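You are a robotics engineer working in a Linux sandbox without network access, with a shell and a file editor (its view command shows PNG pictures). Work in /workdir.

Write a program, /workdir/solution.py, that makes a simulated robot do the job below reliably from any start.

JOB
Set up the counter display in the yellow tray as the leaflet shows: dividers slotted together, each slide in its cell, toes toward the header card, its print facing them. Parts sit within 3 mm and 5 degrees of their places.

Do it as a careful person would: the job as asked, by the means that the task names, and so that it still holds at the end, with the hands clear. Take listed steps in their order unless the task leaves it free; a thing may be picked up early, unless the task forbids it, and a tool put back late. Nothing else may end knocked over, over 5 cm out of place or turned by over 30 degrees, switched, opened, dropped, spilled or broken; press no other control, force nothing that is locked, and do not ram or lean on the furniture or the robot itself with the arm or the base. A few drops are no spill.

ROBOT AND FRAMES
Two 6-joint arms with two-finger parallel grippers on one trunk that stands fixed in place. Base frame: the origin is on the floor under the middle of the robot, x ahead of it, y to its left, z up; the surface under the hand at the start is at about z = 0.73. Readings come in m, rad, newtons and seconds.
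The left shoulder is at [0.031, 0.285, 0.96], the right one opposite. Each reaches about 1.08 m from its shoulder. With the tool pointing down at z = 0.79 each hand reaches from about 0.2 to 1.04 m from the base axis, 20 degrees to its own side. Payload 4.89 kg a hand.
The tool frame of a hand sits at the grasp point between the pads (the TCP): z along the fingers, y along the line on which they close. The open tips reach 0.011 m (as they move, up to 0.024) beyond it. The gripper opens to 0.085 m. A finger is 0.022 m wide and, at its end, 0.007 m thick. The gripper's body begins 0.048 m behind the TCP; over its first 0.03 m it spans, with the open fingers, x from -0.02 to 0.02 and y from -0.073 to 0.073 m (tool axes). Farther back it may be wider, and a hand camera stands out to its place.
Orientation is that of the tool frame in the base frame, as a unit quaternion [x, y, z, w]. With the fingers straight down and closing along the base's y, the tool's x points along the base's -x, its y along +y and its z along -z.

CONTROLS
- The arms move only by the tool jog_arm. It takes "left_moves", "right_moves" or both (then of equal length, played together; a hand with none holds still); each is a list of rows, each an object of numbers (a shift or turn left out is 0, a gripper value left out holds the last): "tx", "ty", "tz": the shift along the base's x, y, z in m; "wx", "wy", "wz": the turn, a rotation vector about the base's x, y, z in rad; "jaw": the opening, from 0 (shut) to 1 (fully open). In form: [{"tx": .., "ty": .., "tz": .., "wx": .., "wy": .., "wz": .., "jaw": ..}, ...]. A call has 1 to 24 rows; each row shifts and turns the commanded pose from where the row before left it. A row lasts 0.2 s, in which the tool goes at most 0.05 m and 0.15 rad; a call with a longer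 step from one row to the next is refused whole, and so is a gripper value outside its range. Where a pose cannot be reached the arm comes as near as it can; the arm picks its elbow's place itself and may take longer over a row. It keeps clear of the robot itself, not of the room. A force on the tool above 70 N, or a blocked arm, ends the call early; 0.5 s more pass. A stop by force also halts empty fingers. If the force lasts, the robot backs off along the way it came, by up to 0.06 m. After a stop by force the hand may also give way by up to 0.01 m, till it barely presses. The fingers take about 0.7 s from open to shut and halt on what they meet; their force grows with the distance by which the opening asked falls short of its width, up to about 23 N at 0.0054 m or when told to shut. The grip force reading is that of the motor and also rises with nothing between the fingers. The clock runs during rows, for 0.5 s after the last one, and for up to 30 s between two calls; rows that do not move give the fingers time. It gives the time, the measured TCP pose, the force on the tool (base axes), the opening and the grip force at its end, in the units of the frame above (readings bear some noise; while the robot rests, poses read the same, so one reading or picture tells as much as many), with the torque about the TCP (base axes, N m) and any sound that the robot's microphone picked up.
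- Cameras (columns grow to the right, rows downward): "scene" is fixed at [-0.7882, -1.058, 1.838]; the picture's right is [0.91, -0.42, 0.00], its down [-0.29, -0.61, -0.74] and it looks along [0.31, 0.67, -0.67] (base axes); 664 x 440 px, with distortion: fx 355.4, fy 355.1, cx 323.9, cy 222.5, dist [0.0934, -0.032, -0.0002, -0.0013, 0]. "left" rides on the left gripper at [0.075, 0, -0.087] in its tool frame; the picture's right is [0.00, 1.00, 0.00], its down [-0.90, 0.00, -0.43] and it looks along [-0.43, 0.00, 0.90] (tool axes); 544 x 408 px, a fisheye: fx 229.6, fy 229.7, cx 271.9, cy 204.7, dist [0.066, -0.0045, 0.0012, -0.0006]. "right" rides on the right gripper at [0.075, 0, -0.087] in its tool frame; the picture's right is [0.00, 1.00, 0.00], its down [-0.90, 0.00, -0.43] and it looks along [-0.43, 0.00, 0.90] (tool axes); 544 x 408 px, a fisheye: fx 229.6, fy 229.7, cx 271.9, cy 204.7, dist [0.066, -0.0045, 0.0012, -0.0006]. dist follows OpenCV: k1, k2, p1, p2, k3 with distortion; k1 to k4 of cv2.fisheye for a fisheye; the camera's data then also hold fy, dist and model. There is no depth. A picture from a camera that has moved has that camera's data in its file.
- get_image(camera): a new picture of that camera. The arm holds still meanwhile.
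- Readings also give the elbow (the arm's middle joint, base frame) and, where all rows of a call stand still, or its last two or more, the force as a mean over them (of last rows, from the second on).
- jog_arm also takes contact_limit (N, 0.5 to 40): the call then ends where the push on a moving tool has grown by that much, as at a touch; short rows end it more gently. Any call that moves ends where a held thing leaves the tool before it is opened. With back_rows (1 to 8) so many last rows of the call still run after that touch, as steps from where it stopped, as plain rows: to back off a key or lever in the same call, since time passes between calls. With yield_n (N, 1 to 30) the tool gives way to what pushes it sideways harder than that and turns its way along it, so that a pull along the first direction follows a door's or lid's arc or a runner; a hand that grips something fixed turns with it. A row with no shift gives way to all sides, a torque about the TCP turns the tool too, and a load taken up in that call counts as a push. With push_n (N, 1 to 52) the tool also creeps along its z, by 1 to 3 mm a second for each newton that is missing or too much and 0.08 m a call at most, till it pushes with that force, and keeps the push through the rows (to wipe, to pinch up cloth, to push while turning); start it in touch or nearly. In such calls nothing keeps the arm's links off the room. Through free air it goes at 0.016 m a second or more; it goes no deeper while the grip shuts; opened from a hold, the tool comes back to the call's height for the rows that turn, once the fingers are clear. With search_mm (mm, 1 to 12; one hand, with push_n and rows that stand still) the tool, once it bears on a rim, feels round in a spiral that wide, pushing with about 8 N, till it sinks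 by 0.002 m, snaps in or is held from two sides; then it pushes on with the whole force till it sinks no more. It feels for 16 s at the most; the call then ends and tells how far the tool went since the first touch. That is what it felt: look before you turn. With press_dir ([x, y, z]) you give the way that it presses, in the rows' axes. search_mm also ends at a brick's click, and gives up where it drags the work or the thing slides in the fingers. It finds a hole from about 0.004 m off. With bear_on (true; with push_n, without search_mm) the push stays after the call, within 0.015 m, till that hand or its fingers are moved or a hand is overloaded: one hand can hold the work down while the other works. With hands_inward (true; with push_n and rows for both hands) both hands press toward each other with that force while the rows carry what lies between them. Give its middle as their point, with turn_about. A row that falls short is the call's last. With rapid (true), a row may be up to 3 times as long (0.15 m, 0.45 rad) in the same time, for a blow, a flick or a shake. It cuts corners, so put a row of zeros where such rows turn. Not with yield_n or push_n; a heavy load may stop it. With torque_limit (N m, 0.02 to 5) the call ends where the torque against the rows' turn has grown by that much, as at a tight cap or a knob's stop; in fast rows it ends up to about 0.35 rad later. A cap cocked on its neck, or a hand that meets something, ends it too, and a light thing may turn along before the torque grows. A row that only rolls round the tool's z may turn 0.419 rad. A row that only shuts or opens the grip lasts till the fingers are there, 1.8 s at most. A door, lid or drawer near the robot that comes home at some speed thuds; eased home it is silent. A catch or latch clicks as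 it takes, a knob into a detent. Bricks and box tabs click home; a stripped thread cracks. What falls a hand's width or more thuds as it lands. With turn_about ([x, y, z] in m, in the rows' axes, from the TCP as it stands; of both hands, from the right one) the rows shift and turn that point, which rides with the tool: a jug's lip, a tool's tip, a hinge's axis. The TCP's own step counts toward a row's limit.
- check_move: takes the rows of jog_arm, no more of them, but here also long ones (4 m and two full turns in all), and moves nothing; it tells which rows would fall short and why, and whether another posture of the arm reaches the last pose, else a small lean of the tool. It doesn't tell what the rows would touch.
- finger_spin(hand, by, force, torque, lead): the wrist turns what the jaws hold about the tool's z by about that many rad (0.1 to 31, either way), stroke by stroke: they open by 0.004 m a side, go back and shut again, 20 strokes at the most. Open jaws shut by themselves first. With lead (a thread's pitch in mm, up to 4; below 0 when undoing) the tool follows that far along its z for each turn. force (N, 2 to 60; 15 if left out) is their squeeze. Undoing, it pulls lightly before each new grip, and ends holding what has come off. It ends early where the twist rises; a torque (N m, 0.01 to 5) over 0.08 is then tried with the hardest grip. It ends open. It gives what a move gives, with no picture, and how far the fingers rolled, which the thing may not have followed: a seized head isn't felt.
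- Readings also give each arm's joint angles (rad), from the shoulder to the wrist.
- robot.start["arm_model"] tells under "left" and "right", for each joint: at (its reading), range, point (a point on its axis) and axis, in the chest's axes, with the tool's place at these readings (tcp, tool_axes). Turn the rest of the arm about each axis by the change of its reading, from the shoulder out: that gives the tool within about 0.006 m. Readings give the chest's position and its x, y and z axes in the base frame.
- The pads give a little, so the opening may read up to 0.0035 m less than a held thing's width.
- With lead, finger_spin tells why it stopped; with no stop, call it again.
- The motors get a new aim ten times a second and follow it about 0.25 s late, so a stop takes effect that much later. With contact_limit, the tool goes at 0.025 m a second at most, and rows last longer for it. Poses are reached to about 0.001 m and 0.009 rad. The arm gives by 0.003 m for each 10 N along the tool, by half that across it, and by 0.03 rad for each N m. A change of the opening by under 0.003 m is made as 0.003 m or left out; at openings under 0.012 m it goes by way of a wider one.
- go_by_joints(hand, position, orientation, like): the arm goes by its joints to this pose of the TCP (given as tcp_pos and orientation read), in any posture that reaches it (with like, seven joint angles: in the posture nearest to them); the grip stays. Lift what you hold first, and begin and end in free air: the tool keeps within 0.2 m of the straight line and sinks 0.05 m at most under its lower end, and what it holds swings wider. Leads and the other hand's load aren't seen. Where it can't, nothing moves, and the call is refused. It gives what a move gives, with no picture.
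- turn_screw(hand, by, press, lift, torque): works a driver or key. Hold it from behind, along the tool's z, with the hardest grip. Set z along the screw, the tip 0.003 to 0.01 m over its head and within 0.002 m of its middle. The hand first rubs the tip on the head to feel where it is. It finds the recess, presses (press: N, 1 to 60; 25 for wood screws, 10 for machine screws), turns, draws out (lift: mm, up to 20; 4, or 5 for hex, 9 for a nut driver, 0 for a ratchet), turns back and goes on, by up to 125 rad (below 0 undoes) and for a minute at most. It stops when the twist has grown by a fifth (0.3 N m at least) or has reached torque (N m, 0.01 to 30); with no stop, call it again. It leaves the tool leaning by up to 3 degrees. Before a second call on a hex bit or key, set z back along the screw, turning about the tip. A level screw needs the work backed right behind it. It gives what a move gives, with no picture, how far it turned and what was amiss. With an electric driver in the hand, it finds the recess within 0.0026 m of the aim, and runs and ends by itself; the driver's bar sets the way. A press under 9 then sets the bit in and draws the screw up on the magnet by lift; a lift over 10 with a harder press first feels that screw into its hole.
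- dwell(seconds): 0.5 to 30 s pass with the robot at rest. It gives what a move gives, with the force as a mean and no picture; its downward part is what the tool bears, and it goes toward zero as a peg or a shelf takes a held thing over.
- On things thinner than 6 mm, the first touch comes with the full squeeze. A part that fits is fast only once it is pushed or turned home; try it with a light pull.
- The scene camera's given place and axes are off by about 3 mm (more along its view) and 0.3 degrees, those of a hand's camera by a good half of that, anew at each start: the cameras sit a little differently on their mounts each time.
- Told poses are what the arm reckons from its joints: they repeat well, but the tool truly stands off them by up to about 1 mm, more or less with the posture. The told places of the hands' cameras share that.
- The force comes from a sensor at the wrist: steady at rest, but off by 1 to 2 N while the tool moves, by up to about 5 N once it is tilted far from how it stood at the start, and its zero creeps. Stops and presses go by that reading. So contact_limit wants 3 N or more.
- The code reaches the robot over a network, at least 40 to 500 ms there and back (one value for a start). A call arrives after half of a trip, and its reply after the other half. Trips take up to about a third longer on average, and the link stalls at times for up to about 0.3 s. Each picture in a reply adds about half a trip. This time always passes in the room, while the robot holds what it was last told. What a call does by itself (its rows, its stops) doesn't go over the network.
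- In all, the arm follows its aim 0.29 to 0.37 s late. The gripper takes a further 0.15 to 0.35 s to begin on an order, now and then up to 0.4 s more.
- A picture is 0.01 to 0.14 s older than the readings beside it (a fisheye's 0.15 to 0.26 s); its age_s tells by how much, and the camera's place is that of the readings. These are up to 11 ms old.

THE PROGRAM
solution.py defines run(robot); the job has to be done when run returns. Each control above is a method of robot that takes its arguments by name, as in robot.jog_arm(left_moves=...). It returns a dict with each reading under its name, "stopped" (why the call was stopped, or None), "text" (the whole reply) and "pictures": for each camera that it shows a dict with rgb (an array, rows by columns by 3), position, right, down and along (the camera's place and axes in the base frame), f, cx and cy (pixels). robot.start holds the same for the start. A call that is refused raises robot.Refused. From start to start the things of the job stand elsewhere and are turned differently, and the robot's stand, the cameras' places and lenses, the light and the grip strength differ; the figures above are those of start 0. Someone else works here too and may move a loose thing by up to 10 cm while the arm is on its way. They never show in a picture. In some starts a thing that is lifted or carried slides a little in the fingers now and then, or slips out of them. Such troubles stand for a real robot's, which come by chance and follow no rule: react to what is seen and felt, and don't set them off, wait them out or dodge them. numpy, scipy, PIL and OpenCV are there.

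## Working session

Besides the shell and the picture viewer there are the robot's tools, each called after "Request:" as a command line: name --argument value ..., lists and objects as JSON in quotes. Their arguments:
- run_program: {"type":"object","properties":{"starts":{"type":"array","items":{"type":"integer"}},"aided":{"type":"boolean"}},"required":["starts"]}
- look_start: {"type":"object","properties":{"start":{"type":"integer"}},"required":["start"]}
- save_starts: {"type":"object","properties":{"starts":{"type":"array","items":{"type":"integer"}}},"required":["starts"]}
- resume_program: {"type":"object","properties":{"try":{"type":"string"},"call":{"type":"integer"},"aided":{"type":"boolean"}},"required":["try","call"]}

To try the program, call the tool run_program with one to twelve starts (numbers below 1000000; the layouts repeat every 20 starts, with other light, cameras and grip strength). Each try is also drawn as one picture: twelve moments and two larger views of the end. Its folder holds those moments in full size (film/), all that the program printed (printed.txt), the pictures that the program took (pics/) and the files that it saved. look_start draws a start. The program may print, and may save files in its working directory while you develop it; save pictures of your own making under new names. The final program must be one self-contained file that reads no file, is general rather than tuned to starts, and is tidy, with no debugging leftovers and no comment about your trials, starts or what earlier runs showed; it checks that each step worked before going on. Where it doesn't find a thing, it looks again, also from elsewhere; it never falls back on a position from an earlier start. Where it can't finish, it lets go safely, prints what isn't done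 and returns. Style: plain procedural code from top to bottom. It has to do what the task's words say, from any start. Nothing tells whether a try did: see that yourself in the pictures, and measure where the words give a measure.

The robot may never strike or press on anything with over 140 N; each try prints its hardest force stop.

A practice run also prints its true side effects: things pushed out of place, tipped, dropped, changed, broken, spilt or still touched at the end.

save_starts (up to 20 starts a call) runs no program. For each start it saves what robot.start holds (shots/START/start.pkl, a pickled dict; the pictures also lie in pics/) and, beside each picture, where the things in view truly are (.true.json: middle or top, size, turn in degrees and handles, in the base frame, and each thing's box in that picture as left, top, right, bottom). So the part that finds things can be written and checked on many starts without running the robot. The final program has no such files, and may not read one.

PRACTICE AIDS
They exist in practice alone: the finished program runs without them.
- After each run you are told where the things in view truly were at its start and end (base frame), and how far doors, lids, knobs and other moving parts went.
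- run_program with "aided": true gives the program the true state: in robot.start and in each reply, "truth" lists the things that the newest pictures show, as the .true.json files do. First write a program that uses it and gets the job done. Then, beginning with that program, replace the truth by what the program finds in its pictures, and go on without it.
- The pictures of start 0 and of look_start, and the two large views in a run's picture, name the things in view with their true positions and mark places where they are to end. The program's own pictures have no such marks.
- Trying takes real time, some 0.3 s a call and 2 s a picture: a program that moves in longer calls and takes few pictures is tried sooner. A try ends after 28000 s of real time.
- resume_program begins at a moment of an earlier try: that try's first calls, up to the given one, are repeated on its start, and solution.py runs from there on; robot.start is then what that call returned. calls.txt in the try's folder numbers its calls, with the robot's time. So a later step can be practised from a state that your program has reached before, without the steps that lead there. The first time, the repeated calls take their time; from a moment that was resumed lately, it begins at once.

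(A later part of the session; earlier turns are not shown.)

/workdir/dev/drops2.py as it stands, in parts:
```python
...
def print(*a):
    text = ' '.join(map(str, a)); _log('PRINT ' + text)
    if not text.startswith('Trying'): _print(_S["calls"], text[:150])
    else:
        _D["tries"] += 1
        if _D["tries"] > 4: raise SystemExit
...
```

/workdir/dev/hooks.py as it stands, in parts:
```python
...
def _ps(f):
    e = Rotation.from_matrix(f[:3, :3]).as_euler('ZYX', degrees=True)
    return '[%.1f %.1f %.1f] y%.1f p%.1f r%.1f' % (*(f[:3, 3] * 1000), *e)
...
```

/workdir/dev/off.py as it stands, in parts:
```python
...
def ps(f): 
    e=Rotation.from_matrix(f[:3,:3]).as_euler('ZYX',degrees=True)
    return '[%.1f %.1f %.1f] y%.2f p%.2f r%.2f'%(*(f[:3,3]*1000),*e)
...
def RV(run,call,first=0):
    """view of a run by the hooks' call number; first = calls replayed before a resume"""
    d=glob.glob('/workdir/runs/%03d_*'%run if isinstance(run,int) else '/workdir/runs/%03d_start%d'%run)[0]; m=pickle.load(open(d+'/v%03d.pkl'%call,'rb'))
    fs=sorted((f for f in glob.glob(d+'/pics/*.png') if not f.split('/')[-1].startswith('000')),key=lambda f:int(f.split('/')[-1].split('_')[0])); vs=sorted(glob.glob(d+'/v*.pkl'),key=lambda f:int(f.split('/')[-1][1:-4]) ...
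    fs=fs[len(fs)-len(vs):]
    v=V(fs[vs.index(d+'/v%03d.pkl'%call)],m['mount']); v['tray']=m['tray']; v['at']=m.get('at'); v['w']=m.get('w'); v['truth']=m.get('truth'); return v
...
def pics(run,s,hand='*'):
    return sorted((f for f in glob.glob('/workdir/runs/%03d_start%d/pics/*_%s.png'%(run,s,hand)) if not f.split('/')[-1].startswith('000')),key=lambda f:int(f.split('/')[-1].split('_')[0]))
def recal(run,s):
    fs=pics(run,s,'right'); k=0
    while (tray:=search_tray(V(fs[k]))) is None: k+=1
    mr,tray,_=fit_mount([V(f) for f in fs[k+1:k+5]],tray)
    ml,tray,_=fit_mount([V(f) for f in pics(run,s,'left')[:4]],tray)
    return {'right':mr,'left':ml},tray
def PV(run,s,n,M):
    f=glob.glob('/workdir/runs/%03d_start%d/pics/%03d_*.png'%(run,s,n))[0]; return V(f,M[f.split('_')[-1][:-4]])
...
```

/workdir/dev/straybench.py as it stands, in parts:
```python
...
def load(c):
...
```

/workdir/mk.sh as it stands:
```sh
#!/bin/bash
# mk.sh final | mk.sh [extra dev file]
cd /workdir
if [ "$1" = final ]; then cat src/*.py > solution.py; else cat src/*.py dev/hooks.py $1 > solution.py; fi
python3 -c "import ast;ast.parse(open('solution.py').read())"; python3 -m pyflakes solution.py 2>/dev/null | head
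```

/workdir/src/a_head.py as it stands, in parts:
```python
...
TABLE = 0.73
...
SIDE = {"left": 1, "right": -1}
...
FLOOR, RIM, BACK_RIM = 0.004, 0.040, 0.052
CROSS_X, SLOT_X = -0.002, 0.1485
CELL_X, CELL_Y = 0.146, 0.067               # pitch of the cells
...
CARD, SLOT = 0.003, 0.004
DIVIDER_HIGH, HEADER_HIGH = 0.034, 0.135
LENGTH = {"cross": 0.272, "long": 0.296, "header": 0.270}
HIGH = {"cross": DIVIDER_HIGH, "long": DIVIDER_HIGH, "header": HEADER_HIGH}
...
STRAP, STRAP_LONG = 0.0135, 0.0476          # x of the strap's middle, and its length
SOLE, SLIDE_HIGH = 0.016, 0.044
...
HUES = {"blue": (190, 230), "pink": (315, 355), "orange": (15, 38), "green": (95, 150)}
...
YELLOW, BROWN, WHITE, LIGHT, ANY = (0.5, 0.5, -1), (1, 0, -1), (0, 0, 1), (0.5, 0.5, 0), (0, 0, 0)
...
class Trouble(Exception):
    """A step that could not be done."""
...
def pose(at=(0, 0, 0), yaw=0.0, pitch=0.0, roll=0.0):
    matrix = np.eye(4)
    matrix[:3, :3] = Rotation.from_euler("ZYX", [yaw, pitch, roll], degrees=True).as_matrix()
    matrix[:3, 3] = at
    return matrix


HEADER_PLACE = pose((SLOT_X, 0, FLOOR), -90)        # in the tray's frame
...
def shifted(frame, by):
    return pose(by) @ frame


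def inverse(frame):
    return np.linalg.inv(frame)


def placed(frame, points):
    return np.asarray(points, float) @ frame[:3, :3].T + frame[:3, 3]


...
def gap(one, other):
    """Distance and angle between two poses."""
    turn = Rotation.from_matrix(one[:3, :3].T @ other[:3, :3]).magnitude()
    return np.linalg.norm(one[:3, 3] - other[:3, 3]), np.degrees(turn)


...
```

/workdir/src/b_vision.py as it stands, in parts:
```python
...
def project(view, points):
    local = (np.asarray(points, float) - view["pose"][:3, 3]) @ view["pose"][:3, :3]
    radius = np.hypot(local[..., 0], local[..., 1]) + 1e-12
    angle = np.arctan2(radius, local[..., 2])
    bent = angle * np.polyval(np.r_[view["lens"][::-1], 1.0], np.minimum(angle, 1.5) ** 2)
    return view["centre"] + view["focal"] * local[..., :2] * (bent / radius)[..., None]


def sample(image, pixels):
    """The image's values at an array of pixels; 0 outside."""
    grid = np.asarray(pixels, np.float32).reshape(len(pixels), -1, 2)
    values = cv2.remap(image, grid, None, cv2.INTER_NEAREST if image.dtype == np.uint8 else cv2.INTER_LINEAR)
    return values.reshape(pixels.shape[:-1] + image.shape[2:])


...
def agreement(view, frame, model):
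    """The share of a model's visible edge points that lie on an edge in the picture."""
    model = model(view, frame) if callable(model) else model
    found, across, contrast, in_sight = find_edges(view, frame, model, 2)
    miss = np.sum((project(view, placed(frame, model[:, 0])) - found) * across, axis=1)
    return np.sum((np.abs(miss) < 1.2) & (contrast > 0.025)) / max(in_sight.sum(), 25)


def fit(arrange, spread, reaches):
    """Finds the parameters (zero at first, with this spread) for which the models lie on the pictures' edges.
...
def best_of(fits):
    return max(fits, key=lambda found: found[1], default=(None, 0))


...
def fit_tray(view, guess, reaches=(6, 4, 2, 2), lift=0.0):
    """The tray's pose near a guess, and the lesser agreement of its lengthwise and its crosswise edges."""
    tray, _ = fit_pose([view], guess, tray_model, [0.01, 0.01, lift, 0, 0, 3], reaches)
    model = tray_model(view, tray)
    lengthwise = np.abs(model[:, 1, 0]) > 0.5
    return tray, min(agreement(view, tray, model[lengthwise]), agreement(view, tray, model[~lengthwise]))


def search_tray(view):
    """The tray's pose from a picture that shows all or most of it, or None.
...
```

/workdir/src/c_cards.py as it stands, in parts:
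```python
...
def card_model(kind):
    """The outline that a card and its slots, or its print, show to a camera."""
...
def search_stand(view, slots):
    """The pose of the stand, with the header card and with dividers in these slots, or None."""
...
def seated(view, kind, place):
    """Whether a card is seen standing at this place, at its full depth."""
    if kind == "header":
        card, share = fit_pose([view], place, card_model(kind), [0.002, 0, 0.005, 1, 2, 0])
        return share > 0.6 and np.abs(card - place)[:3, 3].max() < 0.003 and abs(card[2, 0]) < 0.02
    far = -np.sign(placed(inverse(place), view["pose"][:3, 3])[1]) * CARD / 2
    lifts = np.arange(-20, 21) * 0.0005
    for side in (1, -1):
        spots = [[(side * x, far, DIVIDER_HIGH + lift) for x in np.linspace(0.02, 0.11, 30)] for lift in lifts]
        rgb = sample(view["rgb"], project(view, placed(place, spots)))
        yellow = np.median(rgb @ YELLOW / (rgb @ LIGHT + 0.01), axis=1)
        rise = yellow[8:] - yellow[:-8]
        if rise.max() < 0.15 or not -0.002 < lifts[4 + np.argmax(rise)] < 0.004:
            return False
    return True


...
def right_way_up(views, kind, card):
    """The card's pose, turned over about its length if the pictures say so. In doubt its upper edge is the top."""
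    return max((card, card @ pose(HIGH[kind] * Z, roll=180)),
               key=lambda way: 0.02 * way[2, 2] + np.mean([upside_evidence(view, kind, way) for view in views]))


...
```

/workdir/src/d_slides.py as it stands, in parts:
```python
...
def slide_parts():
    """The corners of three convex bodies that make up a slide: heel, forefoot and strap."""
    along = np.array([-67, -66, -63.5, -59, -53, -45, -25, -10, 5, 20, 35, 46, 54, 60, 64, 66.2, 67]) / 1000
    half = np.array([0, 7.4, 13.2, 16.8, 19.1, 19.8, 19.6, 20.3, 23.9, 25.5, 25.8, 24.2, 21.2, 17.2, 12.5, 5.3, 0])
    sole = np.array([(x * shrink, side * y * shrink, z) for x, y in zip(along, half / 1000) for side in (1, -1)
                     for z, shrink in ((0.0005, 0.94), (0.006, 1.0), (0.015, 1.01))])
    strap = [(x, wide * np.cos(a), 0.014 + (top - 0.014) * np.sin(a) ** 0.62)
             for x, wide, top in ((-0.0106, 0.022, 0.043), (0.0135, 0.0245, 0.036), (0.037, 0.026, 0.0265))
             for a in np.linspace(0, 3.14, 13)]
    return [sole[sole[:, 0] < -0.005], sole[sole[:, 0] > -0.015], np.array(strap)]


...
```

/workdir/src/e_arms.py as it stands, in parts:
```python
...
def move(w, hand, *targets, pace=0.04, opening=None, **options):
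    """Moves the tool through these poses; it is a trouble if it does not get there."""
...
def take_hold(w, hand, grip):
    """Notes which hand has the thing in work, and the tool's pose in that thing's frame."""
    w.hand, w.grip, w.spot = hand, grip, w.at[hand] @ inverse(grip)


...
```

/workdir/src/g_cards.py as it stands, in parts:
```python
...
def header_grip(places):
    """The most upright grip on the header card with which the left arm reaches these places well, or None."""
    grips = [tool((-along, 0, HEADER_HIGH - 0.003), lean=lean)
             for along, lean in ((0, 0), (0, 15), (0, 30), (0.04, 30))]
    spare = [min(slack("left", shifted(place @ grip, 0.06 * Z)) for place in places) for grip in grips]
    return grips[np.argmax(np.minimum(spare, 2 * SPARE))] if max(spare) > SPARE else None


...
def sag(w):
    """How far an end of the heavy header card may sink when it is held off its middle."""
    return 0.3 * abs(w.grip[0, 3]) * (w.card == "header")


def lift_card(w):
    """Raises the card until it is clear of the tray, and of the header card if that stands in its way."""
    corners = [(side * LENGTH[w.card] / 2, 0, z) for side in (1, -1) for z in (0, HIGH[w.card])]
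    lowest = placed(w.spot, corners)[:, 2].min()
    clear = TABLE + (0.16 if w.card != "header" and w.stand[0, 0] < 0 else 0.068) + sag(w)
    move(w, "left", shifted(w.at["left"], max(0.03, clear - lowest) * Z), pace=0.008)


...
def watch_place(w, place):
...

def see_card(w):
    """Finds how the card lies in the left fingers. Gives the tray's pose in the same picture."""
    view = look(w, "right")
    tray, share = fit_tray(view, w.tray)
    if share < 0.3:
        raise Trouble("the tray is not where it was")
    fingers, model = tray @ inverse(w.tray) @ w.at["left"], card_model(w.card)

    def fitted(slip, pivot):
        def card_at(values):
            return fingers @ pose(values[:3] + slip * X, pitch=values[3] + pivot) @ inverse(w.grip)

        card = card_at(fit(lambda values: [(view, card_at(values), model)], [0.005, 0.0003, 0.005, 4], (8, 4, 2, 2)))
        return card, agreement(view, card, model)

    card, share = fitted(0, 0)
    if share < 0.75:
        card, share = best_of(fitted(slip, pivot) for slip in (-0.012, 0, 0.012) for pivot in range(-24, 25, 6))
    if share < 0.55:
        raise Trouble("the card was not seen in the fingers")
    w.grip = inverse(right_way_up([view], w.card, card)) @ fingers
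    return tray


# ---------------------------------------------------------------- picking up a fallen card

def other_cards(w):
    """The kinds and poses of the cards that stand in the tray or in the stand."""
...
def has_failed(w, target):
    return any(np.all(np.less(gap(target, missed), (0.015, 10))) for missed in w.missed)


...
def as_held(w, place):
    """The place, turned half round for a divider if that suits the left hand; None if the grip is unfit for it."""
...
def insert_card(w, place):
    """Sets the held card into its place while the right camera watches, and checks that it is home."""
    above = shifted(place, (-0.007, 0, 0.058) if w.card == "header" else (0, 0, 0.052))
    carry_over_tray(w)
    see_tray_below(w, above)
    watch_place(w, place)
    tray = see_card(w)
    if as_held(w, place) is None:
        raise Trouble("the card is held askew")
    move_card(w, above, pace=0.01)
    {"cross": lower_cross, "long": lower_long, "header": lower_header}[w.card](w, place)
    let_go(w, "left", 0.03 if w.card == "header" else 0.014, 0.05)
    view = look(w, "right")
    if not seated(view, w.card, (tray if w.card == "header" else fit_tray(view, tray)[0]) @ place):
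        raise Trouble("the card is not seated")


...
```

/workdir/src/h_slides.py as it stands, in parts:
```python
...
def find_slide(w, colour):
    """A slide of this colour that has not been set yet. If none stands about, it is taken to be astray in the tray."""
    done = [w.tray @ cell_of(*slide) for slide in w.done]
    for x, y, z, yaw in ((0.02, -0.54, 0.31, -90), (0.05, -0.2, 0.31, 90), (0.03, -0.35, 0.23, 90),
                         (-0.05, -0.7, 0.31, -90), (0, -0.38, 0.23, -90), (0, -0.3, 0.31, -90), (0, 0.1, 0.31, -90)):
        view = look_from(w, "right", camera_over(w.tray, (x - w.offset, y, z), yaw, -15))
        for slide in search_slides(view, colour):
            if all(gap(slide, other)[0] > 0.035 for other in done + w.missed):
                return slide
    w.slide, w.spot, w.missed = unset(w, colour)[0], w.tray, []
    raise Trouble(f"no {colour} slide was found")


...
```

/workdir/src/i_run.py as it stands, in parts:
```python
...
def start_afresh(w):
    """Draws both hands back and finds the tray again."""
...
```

View /tmp/a.png

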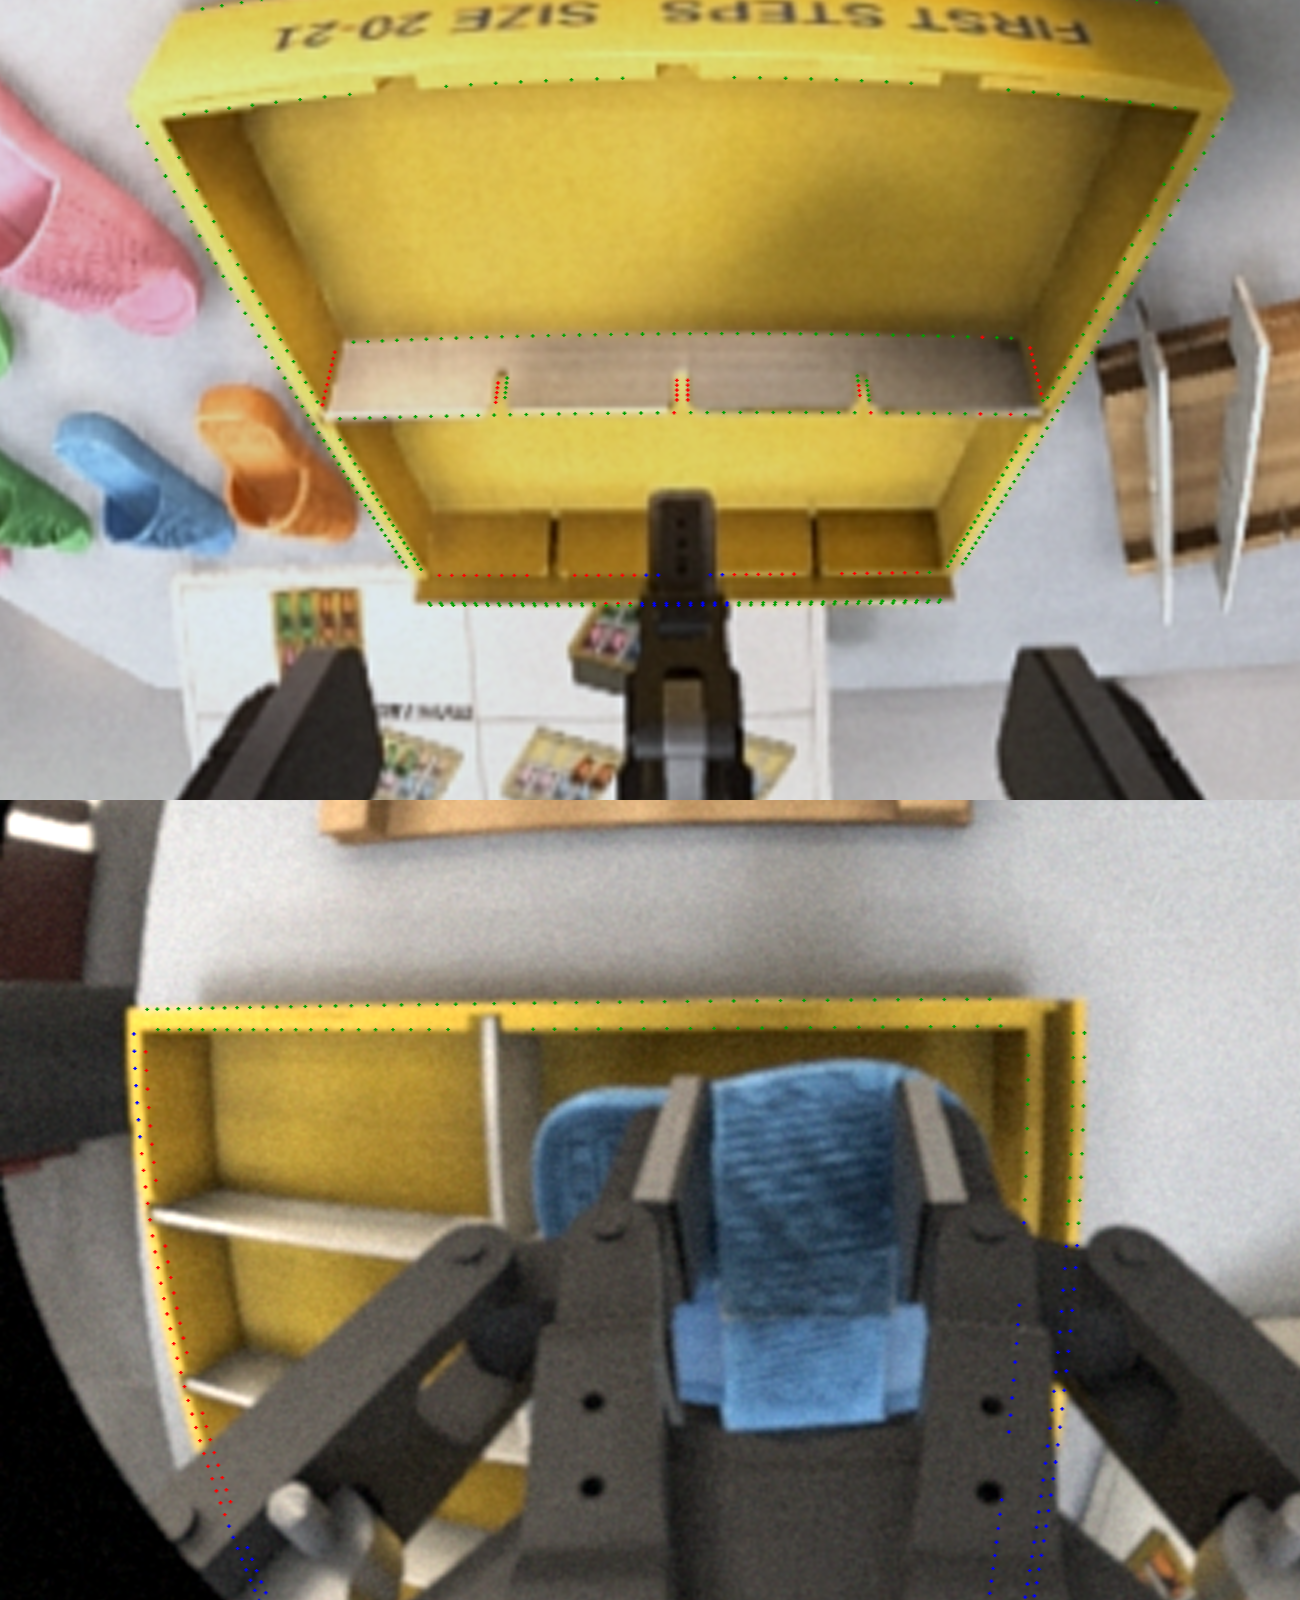

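```bash
cd /workdir; cat > /tmp/t8.py <<'EOF'
exec(open('/workdir/dev/off.py').read())
M,t0=recal(45,704); t=search_tray(PV(45,704,70,M)); view=PV(45,704,65,M); t2,sh=fit_tray(view,t)
place=t2@pose((CROSS_X, 0, FLOOR), 90)
far = -np.sign(placed(inverse(place), view["pose"][:3, 3])[1]) * CARD / 2
lifts = np.arange(-20, 21) * 0.0005
for side in (1, -1):
    spots = [[(side * x, far, DIVIDER_HIGH + lift) for x in np.linspace(0.02, 0.11, 30)] for lift in lifts]
    rgb = sample(view["rgb"], project(view, placed(place, spots)))
    yellow = np.median(rgb @ YELLOW / (rgb @ LIGHT + 0.01), axis=1)
    rise = yellow[8:] - yellow[:-8]
    print(rise.max(), lifts[4 + np.argmax(rise)], yellow.round(2))
EOF
python3 /tmp/t8.py; grep -h "SEATED" runs/042_*/log.txt | awk '{print $3,$5}' | sort | uniq -c;  for s in 700 701 702 703 704 705 706 707 708 709 710 711; do echo $s $(ls runs/045_start$s/pics | wc -l); done | tr '\n' ' '
```

```text
0.243701327493952 -0.002 [0.22 0.22 0.22 0.22 0.21 0.21 0.21 0.21 0.22 0.22 0.22 0.22 0.23 0.25 0.27 0.31 0.35 0.4  0.44 0.46 0.48 0.49 0.5  0.52 0.54 0.56 0.57 0.59 0.6  0.61 0.61 0.62 0.62
 0.62 0.62 0.62 0.62 0.62 0.62 0.61 0.61]
0.30944463220949475 0.0005 [0.24 0.24 0.24 0.24 0.24 0.25 0.25 0.25 0.24 0.24 0.24 0.24 0.23 0.23 0.23 0.22 0.22 0.22 0.26 0.3  0.34 0.38 0.42 0.46 0.51 0.53 0.55 0.56 0.58 0.58 0.58 0.59 0.59
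 0.59 0.59 0.59 0.59 0.59 0.59 0.59 0.59]
     59 insert_card<set_card: True
700 174 701 176 702 278 703 206 704 174 705 168 706 174 707 188 708 196 709 184 710 170 711 168 
```

```bash
cd /workdir; python3 - <<'EOF'
import numpy as np
np.set_printoptions(precision=2,suppress=True,linewidth=150)
A=np.concatenate([np.load('/tmp/vb%d.npy'%k) for k in (0,1)]).reshape(12,8,-1)
A=A[~np.isin(A[:,0,0],(705,710))]
print('true-close',(A[:,:,1:3]-A[:,:,3:5]).mean(0).T); print('true-over',(A[:,:,1:3]-A[:,:,5:7]).mean(0).T); print('close',A[:,:,3:5].mean(0).T)
EOF
sed -n '/^def word_scores/,$p' src/d_slides.py | head -5; grep -n "STRAP\b" src/*.py | cut -c1-150
```

```text
true-close [[ 0.61  0.45  0.88  0.73  0.76  0.47  0.39  0.17]
 [ 0.06  0.32  0.01  0.41  0.01 -0.03 -0.21  0.32]]
true-over [[ 0.12  0.03  0.03 -0.53  0.57  0.69  0.22  0.5 ]
 [ 0.72  0.19  0.04  0.34  0.4  -0.37  0.12  0.23]]
close [[-0.09 -0.32 -0.07  0.19  0.03  0.23 -0.13  0.1 ]
 [ 0.14  0.6   0.21  0.5   0.52  0.55  0.72  0.  ]]
def word_scores(view, slide):
    """How well each foot's word matches the print on a slide's heel."""
    cell = 0.00025
    grey = plan_view(view, slide @ pose((-0.053, 0, 0.015), 180), 0.0065, 0.0135, cell)[0].mean(axis=2)

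src/a_head.py:42:STRAP, STRAP_LONG = 0.0135, 0.0476          # x of the strap's middle, and its length
src/d_slides.py:19:    parts = [(part - STRAP * X) * (squash, 1, 1) + STRAP * X for part in slide_parts()]
src/g_cards.py:164:        boxes += [(cell, (CELL_X / 2, CELL_Y / 2, SOLE)), (cell @ pose(STRAP * X), (0.027, 0.03, SLIDE_HIGH))]
src/h_slides.py:15:    return pose(STRAP * X, yaw) @ tool((aside, 0, 0.016 + 0.011 * sine + 0.014 * cosine), lean=lean) @ pose(-0.008 * Z)
```

```bash
cd /workdir; python3 - <<'EOF'
import glob
def sub(p,a,b):
    s=open(p).read(); assert s.count(a)==1,(p,a,s.count(a)); open(p,'w').write(s.replace(a,b))
sub('src/c_cards.py','not -0.002 < lifts','not -0.003 < lifts')
sub('src/a_head.py','STRAP, STRAP_LONG = 0.0135, 0.0476          #','STRAP, STRAP_LONG = 0.013, 0.0476           #')
sub('src/d_slides.py','''np.array([-67, -66, -63.5, -59, -53, -45, -25, -10, 5, 20, 35, 46, 54, 60, 64, 66.2, 67]) / 1000''','''np.array([0, 1, 3.5, 8, 14, 22, 42, 57, 72, 87, 102, 113, 121, 127, 131, 133.2, 134]) / 1000 - 0.0675''')
sub('src/d_slides.py','((-0.0106, 0.022, 0.043), (0.0135, 0.0245, 0.036), (0.037, 0.026, 0.0265))','((-0.0111, 0.022, 0.043), (STRAP, 0.0245, 0.036), (0.0365, 0.026, 0.0265))')
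sub('src/d_slides.py','[sole[sole[:, 0] < -0.005], sole[sole[:, 0] > -0.015]','[sole[sole[:, 0] < -0.005], sole[sole[:, 0] > -0.015]')
sub('src/d_slides.py','pose((-0.053, 0, 0.015), 180)','pose((-0.0535, 0, 0.015), 180)')
sub('src/h_slides.py','''            if all(gap(slide, other)[0] > 0.035 for other in done + w.missed):''','''            if all(gap(slide, other)[0] > 0.035 for other in done) and not has_failed(w, slide):''')
g='src/g_cards.py'; s=open(g).read()
a=s.index('def see_card'); b=s.index('# ---------------------------------------------------------------- picking up a fallen card')
s=s[:a]+'''def see_card(w):
    """Finds how the card lies in the left fingers. Gives the tray's pose in the same picture.
    A card that has sunk may hide the tray's back wall; its grip is noted even so, for the next go."""
    view = look(w, "right")
    tray, tray_share = fit_tray(view, w.tray)
    fingers = tray @ inverse(w.tray) @ w.at["left"] if tray_share > 0.3 else w.at["left"]
    model = card_model(w.card)

    def fitted(slip, sunk, pivot):
        def card_at(values):
            return fingers @ pose(values[:3] + (slip, 0, sunk), pitch=values[3] + pivot) @ inverse(w.grip)

        card = card_at(fit(lambda values: [(view, card_at(values), model)], [0.005, 0.0003, 0.005, 4], (8, 4, 2, 2)))
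        return card, agreement(view, card, model)

    card, share = fitted(0, 0, 0)
    if share < 0.75:
        card, share = best_of(fitted(*start) for start in product((-0.012, 0, 0.012), (0, 0.018), range(-24, 25, 6)))
    if share < 0.55:
        raise Trouble("the card was not seen in the fingers")
    take_hold(w, "left", inverse(right_way_up([view], w.card, card)) @ fingers)
    if tray_share <= 0.3:
        raise Trouble("the tray is hidden, or not where it was")
    return tray


'''+s[b:]
open(g,'w').write(s)
sub(g,'''def lift_card(w):
    """Raises the card until it is clear of the tray, and of the header card if that stands in its way."""
    corners = [(side * LENGTH[w.card] / 2, 0, z) for side in (1, -1) for z in (0, HIGH[w.card])]
    lowest = placed(w.spot, corners)[:, 2].min()
    clear = TABLE + (0.16 if w.card != "header" and w.stand[0, 0] < 0 else 0.068) + sag(w)
    move(w, "left", shifted(w.at["left"], max(0.03, clear - lowest) * Z), pace=0.008)
''','''def clearance(w):
    """The height of the held card's lowest corner above the table."""
    corners = [(side * LENGTH[w.card] / 2, 0, z) for side in (1, -1) for z in (0, HIGH[w.card])]
    return placed(w.spot, corners)[:, 2].min() - TABLE


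def lift_card(w):
    """Raises the card until it is clear of the tray, and of the header card if that stands in its way."""
    clear = (0.16 if w.card != "header" and w.stand[0, 0] < 0 else 0.068) + sag(w)
    move(w, "left", shifted(w.at["left"], max(0.03, clear - clearance(w)) * Z), pace=0.008)
''')
sub(g,'''    tray = see_card(w)
    if as_held(w, place) is None:
''','''    tray = see_card(w)
    if w.done and clearance(w) < FLOOR + SLIDE_HIGH + 0.002:
        raise Trouble("the card has sunk in the fingers, and may have shifted slides")
    if as_held(w, place) is None:
''')
EOF
cat > /tmp/t9.py <<'EOF'
exec(open('/workdir/dev/off.py').read())
import sys,time,re
from types import SimpleNamespace
def try_(v,w):
    global look
    look=lambda w,h: v
    g0=w.grip; t=time.time()
    try: see_card(w); r='ok'
    except Trouble as e: r=str(e)
    return r,ps(g0@inverse(w.grip)),'clear %.0f'%(1000*clearance(w)),'%.1fs'%(time.time()-t)
if sys.argv[1]=='0':
    M,t0=recal(45,702)
    for a,b in ((460,456),(520,516),(614,625)):
        t=fit_tray(PV(45,702,a,M),pose((0.752,-0.017,TABLE),-1.4))[0]
        grip=header_grip([t@HEADER_PLACE]); at=t@shifted(HEADER_PLACE,(-0.007,0,0.064))@grip
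        w=SimpleNamespace(tray=t,at={'left':at},grip=grip,card='header',hand='left',spot=at@inverse(grip))
        print(b,try_(PV(45,702,b,M),w))
jobs=[]
for d in sorted(glob.glob('/workdir/runs/042_start*')+glob.glob('/workdir/runs/039_start*')+glob.glob('/workdir/runs/041_start*')):
    r,s=int(d.split('/')[-1][:3]),int(d.split('start')[1]); L=open(d+'/log.txt').read().split('\n')
    for i,l in enumerate(L):
        if 'see_card<' in l and 'LOOK' in l: jobs.append((r,s,int(l.split()[0]),next((x for x in L[i:i+5] if 'GRIP' in x),None)))
for r,s,c,old in jobs[int(sys.argv[1])::2]:
    v=RV((r,s),c); w=SimpleNamespace(**v['w']); out=try_(v,w)
    o=np.array(re.search(r'GRIP \[(.*?)\]',old).group(1).split(),float) if old else None
    diff=np.abs(w.grip[:3,3]*1000-o).max() if old else 99
    if diff>0.5 or out[0]!='ok' or (w.done and clearance(w)<0.06): print(r,s,c,w.card,out,'diff %.1f'%diff,flush=True)
print(len(jobs))
EOF
(python3 /tmp/t9.py 0 > /tmp/o0 & python3 /tmp/t9.py 1 > /tmp/o1; wait); cat /tmp/o0 /tmp/o1
```

```text
456 ('the tray is hidden, or not where it was', '[-8.4 -1.2 -26.6] y-0.00 p2.88 r-0.00', 'clear 35', '2.4s')
516 ('the tray is hidden, or not where it was', '[-1.9 -0.3 -29.3] y-0.00 p-1.13 r-0.00', 'clear 36', '2.4s')
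625 ('ok', '[0.4 0.1 1.6] y0.00 p0.11 r0.00', 'clear 69', '0.1s')
209
39 516 491 header ('ok', '[-0.7 0.3 2.4] y-0.00 p1.07 r-0.00', 'clear 99', '2.4s') diff 1.0
209
```

```bash
cd /workdir; grep -c get_image runs/045_start702/calls.txt; python3 - <<'EOF'
exec(open('/workdir/dev/off.py').read())
calls=[l.split() for l in open('runs/045_start702/calls.txt') if 'get_image' in l]
fs=pics(45,702); i=[k for k,f in enumerate(fs) if '454_left' in f][0]; print(len(fs),calls[i])
M,t0=recal(45,702)
t=fit_tray(PV(45,702,438,M),pose((0.752,-0.017,TABLE),-1.4))[0]; t,sh=fit_tray(PV(45,702,454,M),t); print(ps(t),sh)
stand=search_stand(PV(45,702,441,M),[]); print(ps(stand))
grip=header_grip([t@HEADER_PLACE])
w=dict(mount=M,tray=t,offset=-0.022,stand=stand,slots=[],card='header',slide=None,hand='left',grip=grip,spot=t@HEADER_PLACE,missed=[],
  holds={'left':True,'right':False},at={'left':np.eye(4),'right':np.eye(4)},
  cards=[('cross',pose((CROSS_X,0,FLOOR),90))]+[('long',pose((CROSS_X,y,FLOOR))) for y in (-CELL_Y,0,CELL_Y)],done=[(c,f) for c in HUES for f in SIDE])
pickle.dump(w,open('dev/w702.pkl','wb'))
EOF
cat > dev/r702.py <<'EOF'

_RESUME = (12, '/workdir/dev/w702.pkl')
def _patch(w):
    try:
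        watch_place(w, HEADER_PLACE); see_card(w)
    except Trouble as t:
        print('patch', t, _ps(w.grip)); start_afresh(w)
EOF
./mk.sh dev/r702.py
```

```text
136
136 ['400', '963.5', 's', 'get_image']
[752.6 -15.0 730.0] y-1.40 p0.00 r0.00 0.8047337278106509
[798.2 303.4 730.0] y26.72 p0.00 r0.00
```

Request:
resume_program --try "045_start702" --call 400

```text
start 702: the program ran to its end; ended at 1141 s after 81 calls; force stops 0; side effects: none; picture: runs/046_start702/film.png
truly, at the start (base frame, m): display tray middle [0.775, -0.012, 0.756], turned -91.0 degrees; three-slot divider middle [0.796, 0.304, 0.755], turned 27.0 degrees; one-slot divider middle [0.779, 0.338, 0.755], turned 27.0 degrees; one-slot divider middle [0.814, 0.27, 0.755], turned 27.0 degrees; one-slot divider middle [0.831, 0.236, 0.755], turned 27.0 degrees; header card middle [0.763, 0.369, 0.805], turned 27.0 degrees; blue slide middle [0.86, -0.284, 0.752], turned -88.0 degrees; blue slide middle [0.676, -0.371, 0.752], turned -84.0 degrees; pink slide middle [0.867, -0.464, 0.752], turned -97.0 degrees; pink slide middle [0.707, -0.202, 0.752], turned -88.0 degrees; orange slide middle [0.702, -0.475, 0.752], turned -103.0 degrees; orange slide middle [0.912, -0.207, 0.752], turned -90.0 degrees; green slide middle [0.69, -0.286, 0.752], turned -95.0 degrees; green slide middle [0.903, -0.376, 0.752], turned -80.0 degrees; card stand middle [0.796, 0.304, 0.741], turned -63.0 degrees; yellow sole layer middle [0.705, 0.544, 0.745], turned -90.0 degrees
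truly, at the end (base frame, m): display tray middle [0.752, -0.015, 0.756], turned -91.0 degrees; three-slot divider middle [0.75, -0.015, 0.751], turned -91.0 degrees; one-slot divider middle [0.751, 0.052, 0.751], turned -1.0 degrees; one-slot divider middle [0.75, -0.015, 0.751], turned -1.0 degrees; one-slot divider middle [0.749, -0.082, 0.751], turned -1.0 degrees; header card middle [0.902, -0.019, 0.801], turned -91.0 degrees; blue slide middle [0.825, 0.085, 0.756], turned -92.0 degrees; blue slide middle [0.824, 0.017, 0.756], turned -93.0 degrees; pink slide middle [0.822, -0.049, 0.756], turned -92.0 degrees; pink slide middle [0.821, -0.117, 0.756], turned -91.0 degrees; orange slide middle [0.68, 0.086, 0.756], turned -92.0 degrees; orange slide middle [0.678, 0.02, 0.756], turned -91.0 degrees; green slide middle [0.676, -0.046, 0.756], turned -92.0 degrees; green slide middle [0.675, -0.113, 0.756], turned -92.0 degrees; yellow sole layer middle [0.705, 0.544, 0.745], turned -90.0 degrees; black sole layer middle [0.705, 0.632, 0.745], turned -90.0 degrees
2 patch the tray is hidden, or not where it was [-41.7 1.2 157.0] y180.0 p32.8 r180.0
81 END real 296 s, sim 1141 s, calls 81, looks 16
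```

```bash
cd /workdir && cp -r src bak/src_c13b && ./mk.sh final && wc -l solution.py && awk 'length>120' solution.py | head && grep -n "print(\|open(\|imwrite\|pickle\|truth" solution.py | head -60; diff <(cat bak/solution_045.py) solution.py
```

```text
1794 solution.py
394:def shows_print(view, header):
428:    starts = [start for start in starts if shows_print(view, start @ in_stand(HEADER_SLOT))][-40:]
1755:            print(f"Trying again: {trouble}.")
1767:            print(f"The {hand} hand is not clear: {trouble}.")
1792:            print(f"Stopped: {trouble}. Not done: {', '.join(name for name, *_ in steps[number:])}.")
42c42
< STRAP, STRAP_LONG = 0.0135, 0.0476          # x of the strap's middle, and its length
---
> STRAP, STRAP_LONG = 0.013, 0.0476           # x of the strap's middle, and its length
454c454
<         if rise.max() < 0.15 or not -0.002 < lifts[4 + np.argmax(rise)] < 0.004:
---
>         if rise.max() < 0.15 or not -0.003 < lifts[4 + np.argmax(rise)] < 0.004:
553c553
<     along = np.array([-67, -66, -63.5, -59, -53, -45, -25, -10, 5, 20, 35, 46, 54, 60, 64, 66.2, 67]) / 1000
---
>     along = np.array([0, 1, 3.5, 8, 14, 22, 42, 57, 72, 87, 102, 113, 121, 127, 131, 133.2, 134]) / 1000 - 0.0675
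558c558
<              for x, wide, top in ((-0.0106, 0.022, 0.043), (0.0135, 0.0245, 0.036), (0.037, 0.026, 0.0265))
---
>              for x, wide, top in ((-0.0111, 0.022, 0.043), (STRAP, 0.0245, 0.036), (0.0365, 0.026, 0.0265))
652c652
<     grey = plan_view(view, slide @ pose((-0.053, 0, 0.015), 180), 0.0065, 0.0135, cell)[0].mean(axis=2)
---
>     grey = plan_view(view, slide @ pose((-0.0535, 0, 0.015), 180), 0.0065, 0.0135, cell)[0].mean(axis=2)
994a995,1000
> def clearance(w):
>     """The height of the held card's lowest corner above the table."""
>     corners = [(side * LENGTH[w.card] / 2, 0, z) for side in (1, -1) for z in (0, HIGH[w.card])]
>     return placed(w.spot, corners)[:, 2].min() - TABLE
> 
> 
997,1000c1003,1004
<     corners = [(side * LENGTH[w.card] / 2, 0, z) for side in (1, -1) for z in (0, HIGH[w.card])]
<     lowest = placed(w.spot, corners)[:, 2].min()
<     clear = TABLE + (0.16 if w.card != "header" and w.stand[0, 0] < 0 else 0.068) + sag(w)
<     move(w, "left", shifted(w.at["left"], max(0.03, clear - lowest) * Z), pace=0.008)
---
>     clear = (0.16 if w.card != "header" and w.stand[0, 0] < 0 else 0.068) + sag(w)
>     move(w, "left", shifted(w.at["left"], max(0.03, clear - clearance(w)) * Z), pace=0.008)
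1032c1036,1037
<     """Finds how the card lies in the left fingers. Gives the tray's pose in the same picture."""
---
>     """Finds how the card lies in the left fingers. Gives the tray's pose in the same picture.
>     A card that has sunk may hide the tray's back wall; its grip is noted even so, for the next go."""
1034,1037c1039,1041
<     tray, share = fit_tray(view, w.tray)
<     if share < 0.3:
<         raise Trouble("the tray is not where it was")
<     fingers, model = tray @ inverse(w.tray) @ w.at["left"], card_model(w.card)
---
>     tray, tray_share = fit_tray(view, w.tray)
>     fingers = tray @ inverse(w.tray) @ w.at["left"] if tray_share > 0.3 else w.at["left"]
>     model = card_model(w.card)
1039c1043
<     def fitted(slip, pivot):
---
>     def fitted(slip, sunk, pivot):
1041c1045
<             return fingers @ pose(values[:3] + slip * X, pitch=values[3] + pivot) @ inverse(w.grip)
---
>             return fingers @ pose(values[:3] + (slip, 0, sunk), pitch=values[3] + pivot) @ inverse(w.grip)
1046c1050
<     card, share = fitted(0, 0)
---
>     card, share = fitted(0, 0, 0)
1048c1052
<         card, share = best_of(fitted(slip, pivot) for slip in (-0.012, 0, 0.012) for pivot in range(-24, 25, 6))
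---
>         card, share = best_of(fitted(*start) for start in product((-0.012, 0, 0.012), (0, 0.018), range(-24, 25, 6)))
1051c1055,1057
<     w.grip = inverse(right_way_up([view], w.card, card)) @ fingers
---
>     take_hold(w, "left", inverse(right_way_up([view], w.card, card)) @ fingers)
>     if tray_share <= 0.3:
>         raise Trouble("the tray is hidden, or not where it was")
1388a1395,1396
>     if w.done and clearance(w) < FLOOR + SLIDE_HIGH + 0.002:
>         raise Trouble("the card has sunk in the fingers, and may have shifted slides")
1477c1485
<             if all(gap(slide, other)[0] > 0.035 for other in done + w.missed):
---
>             if all(gap(slide, other)[0] > 0.035 for other in done) and not has_failed(w, slide):
```

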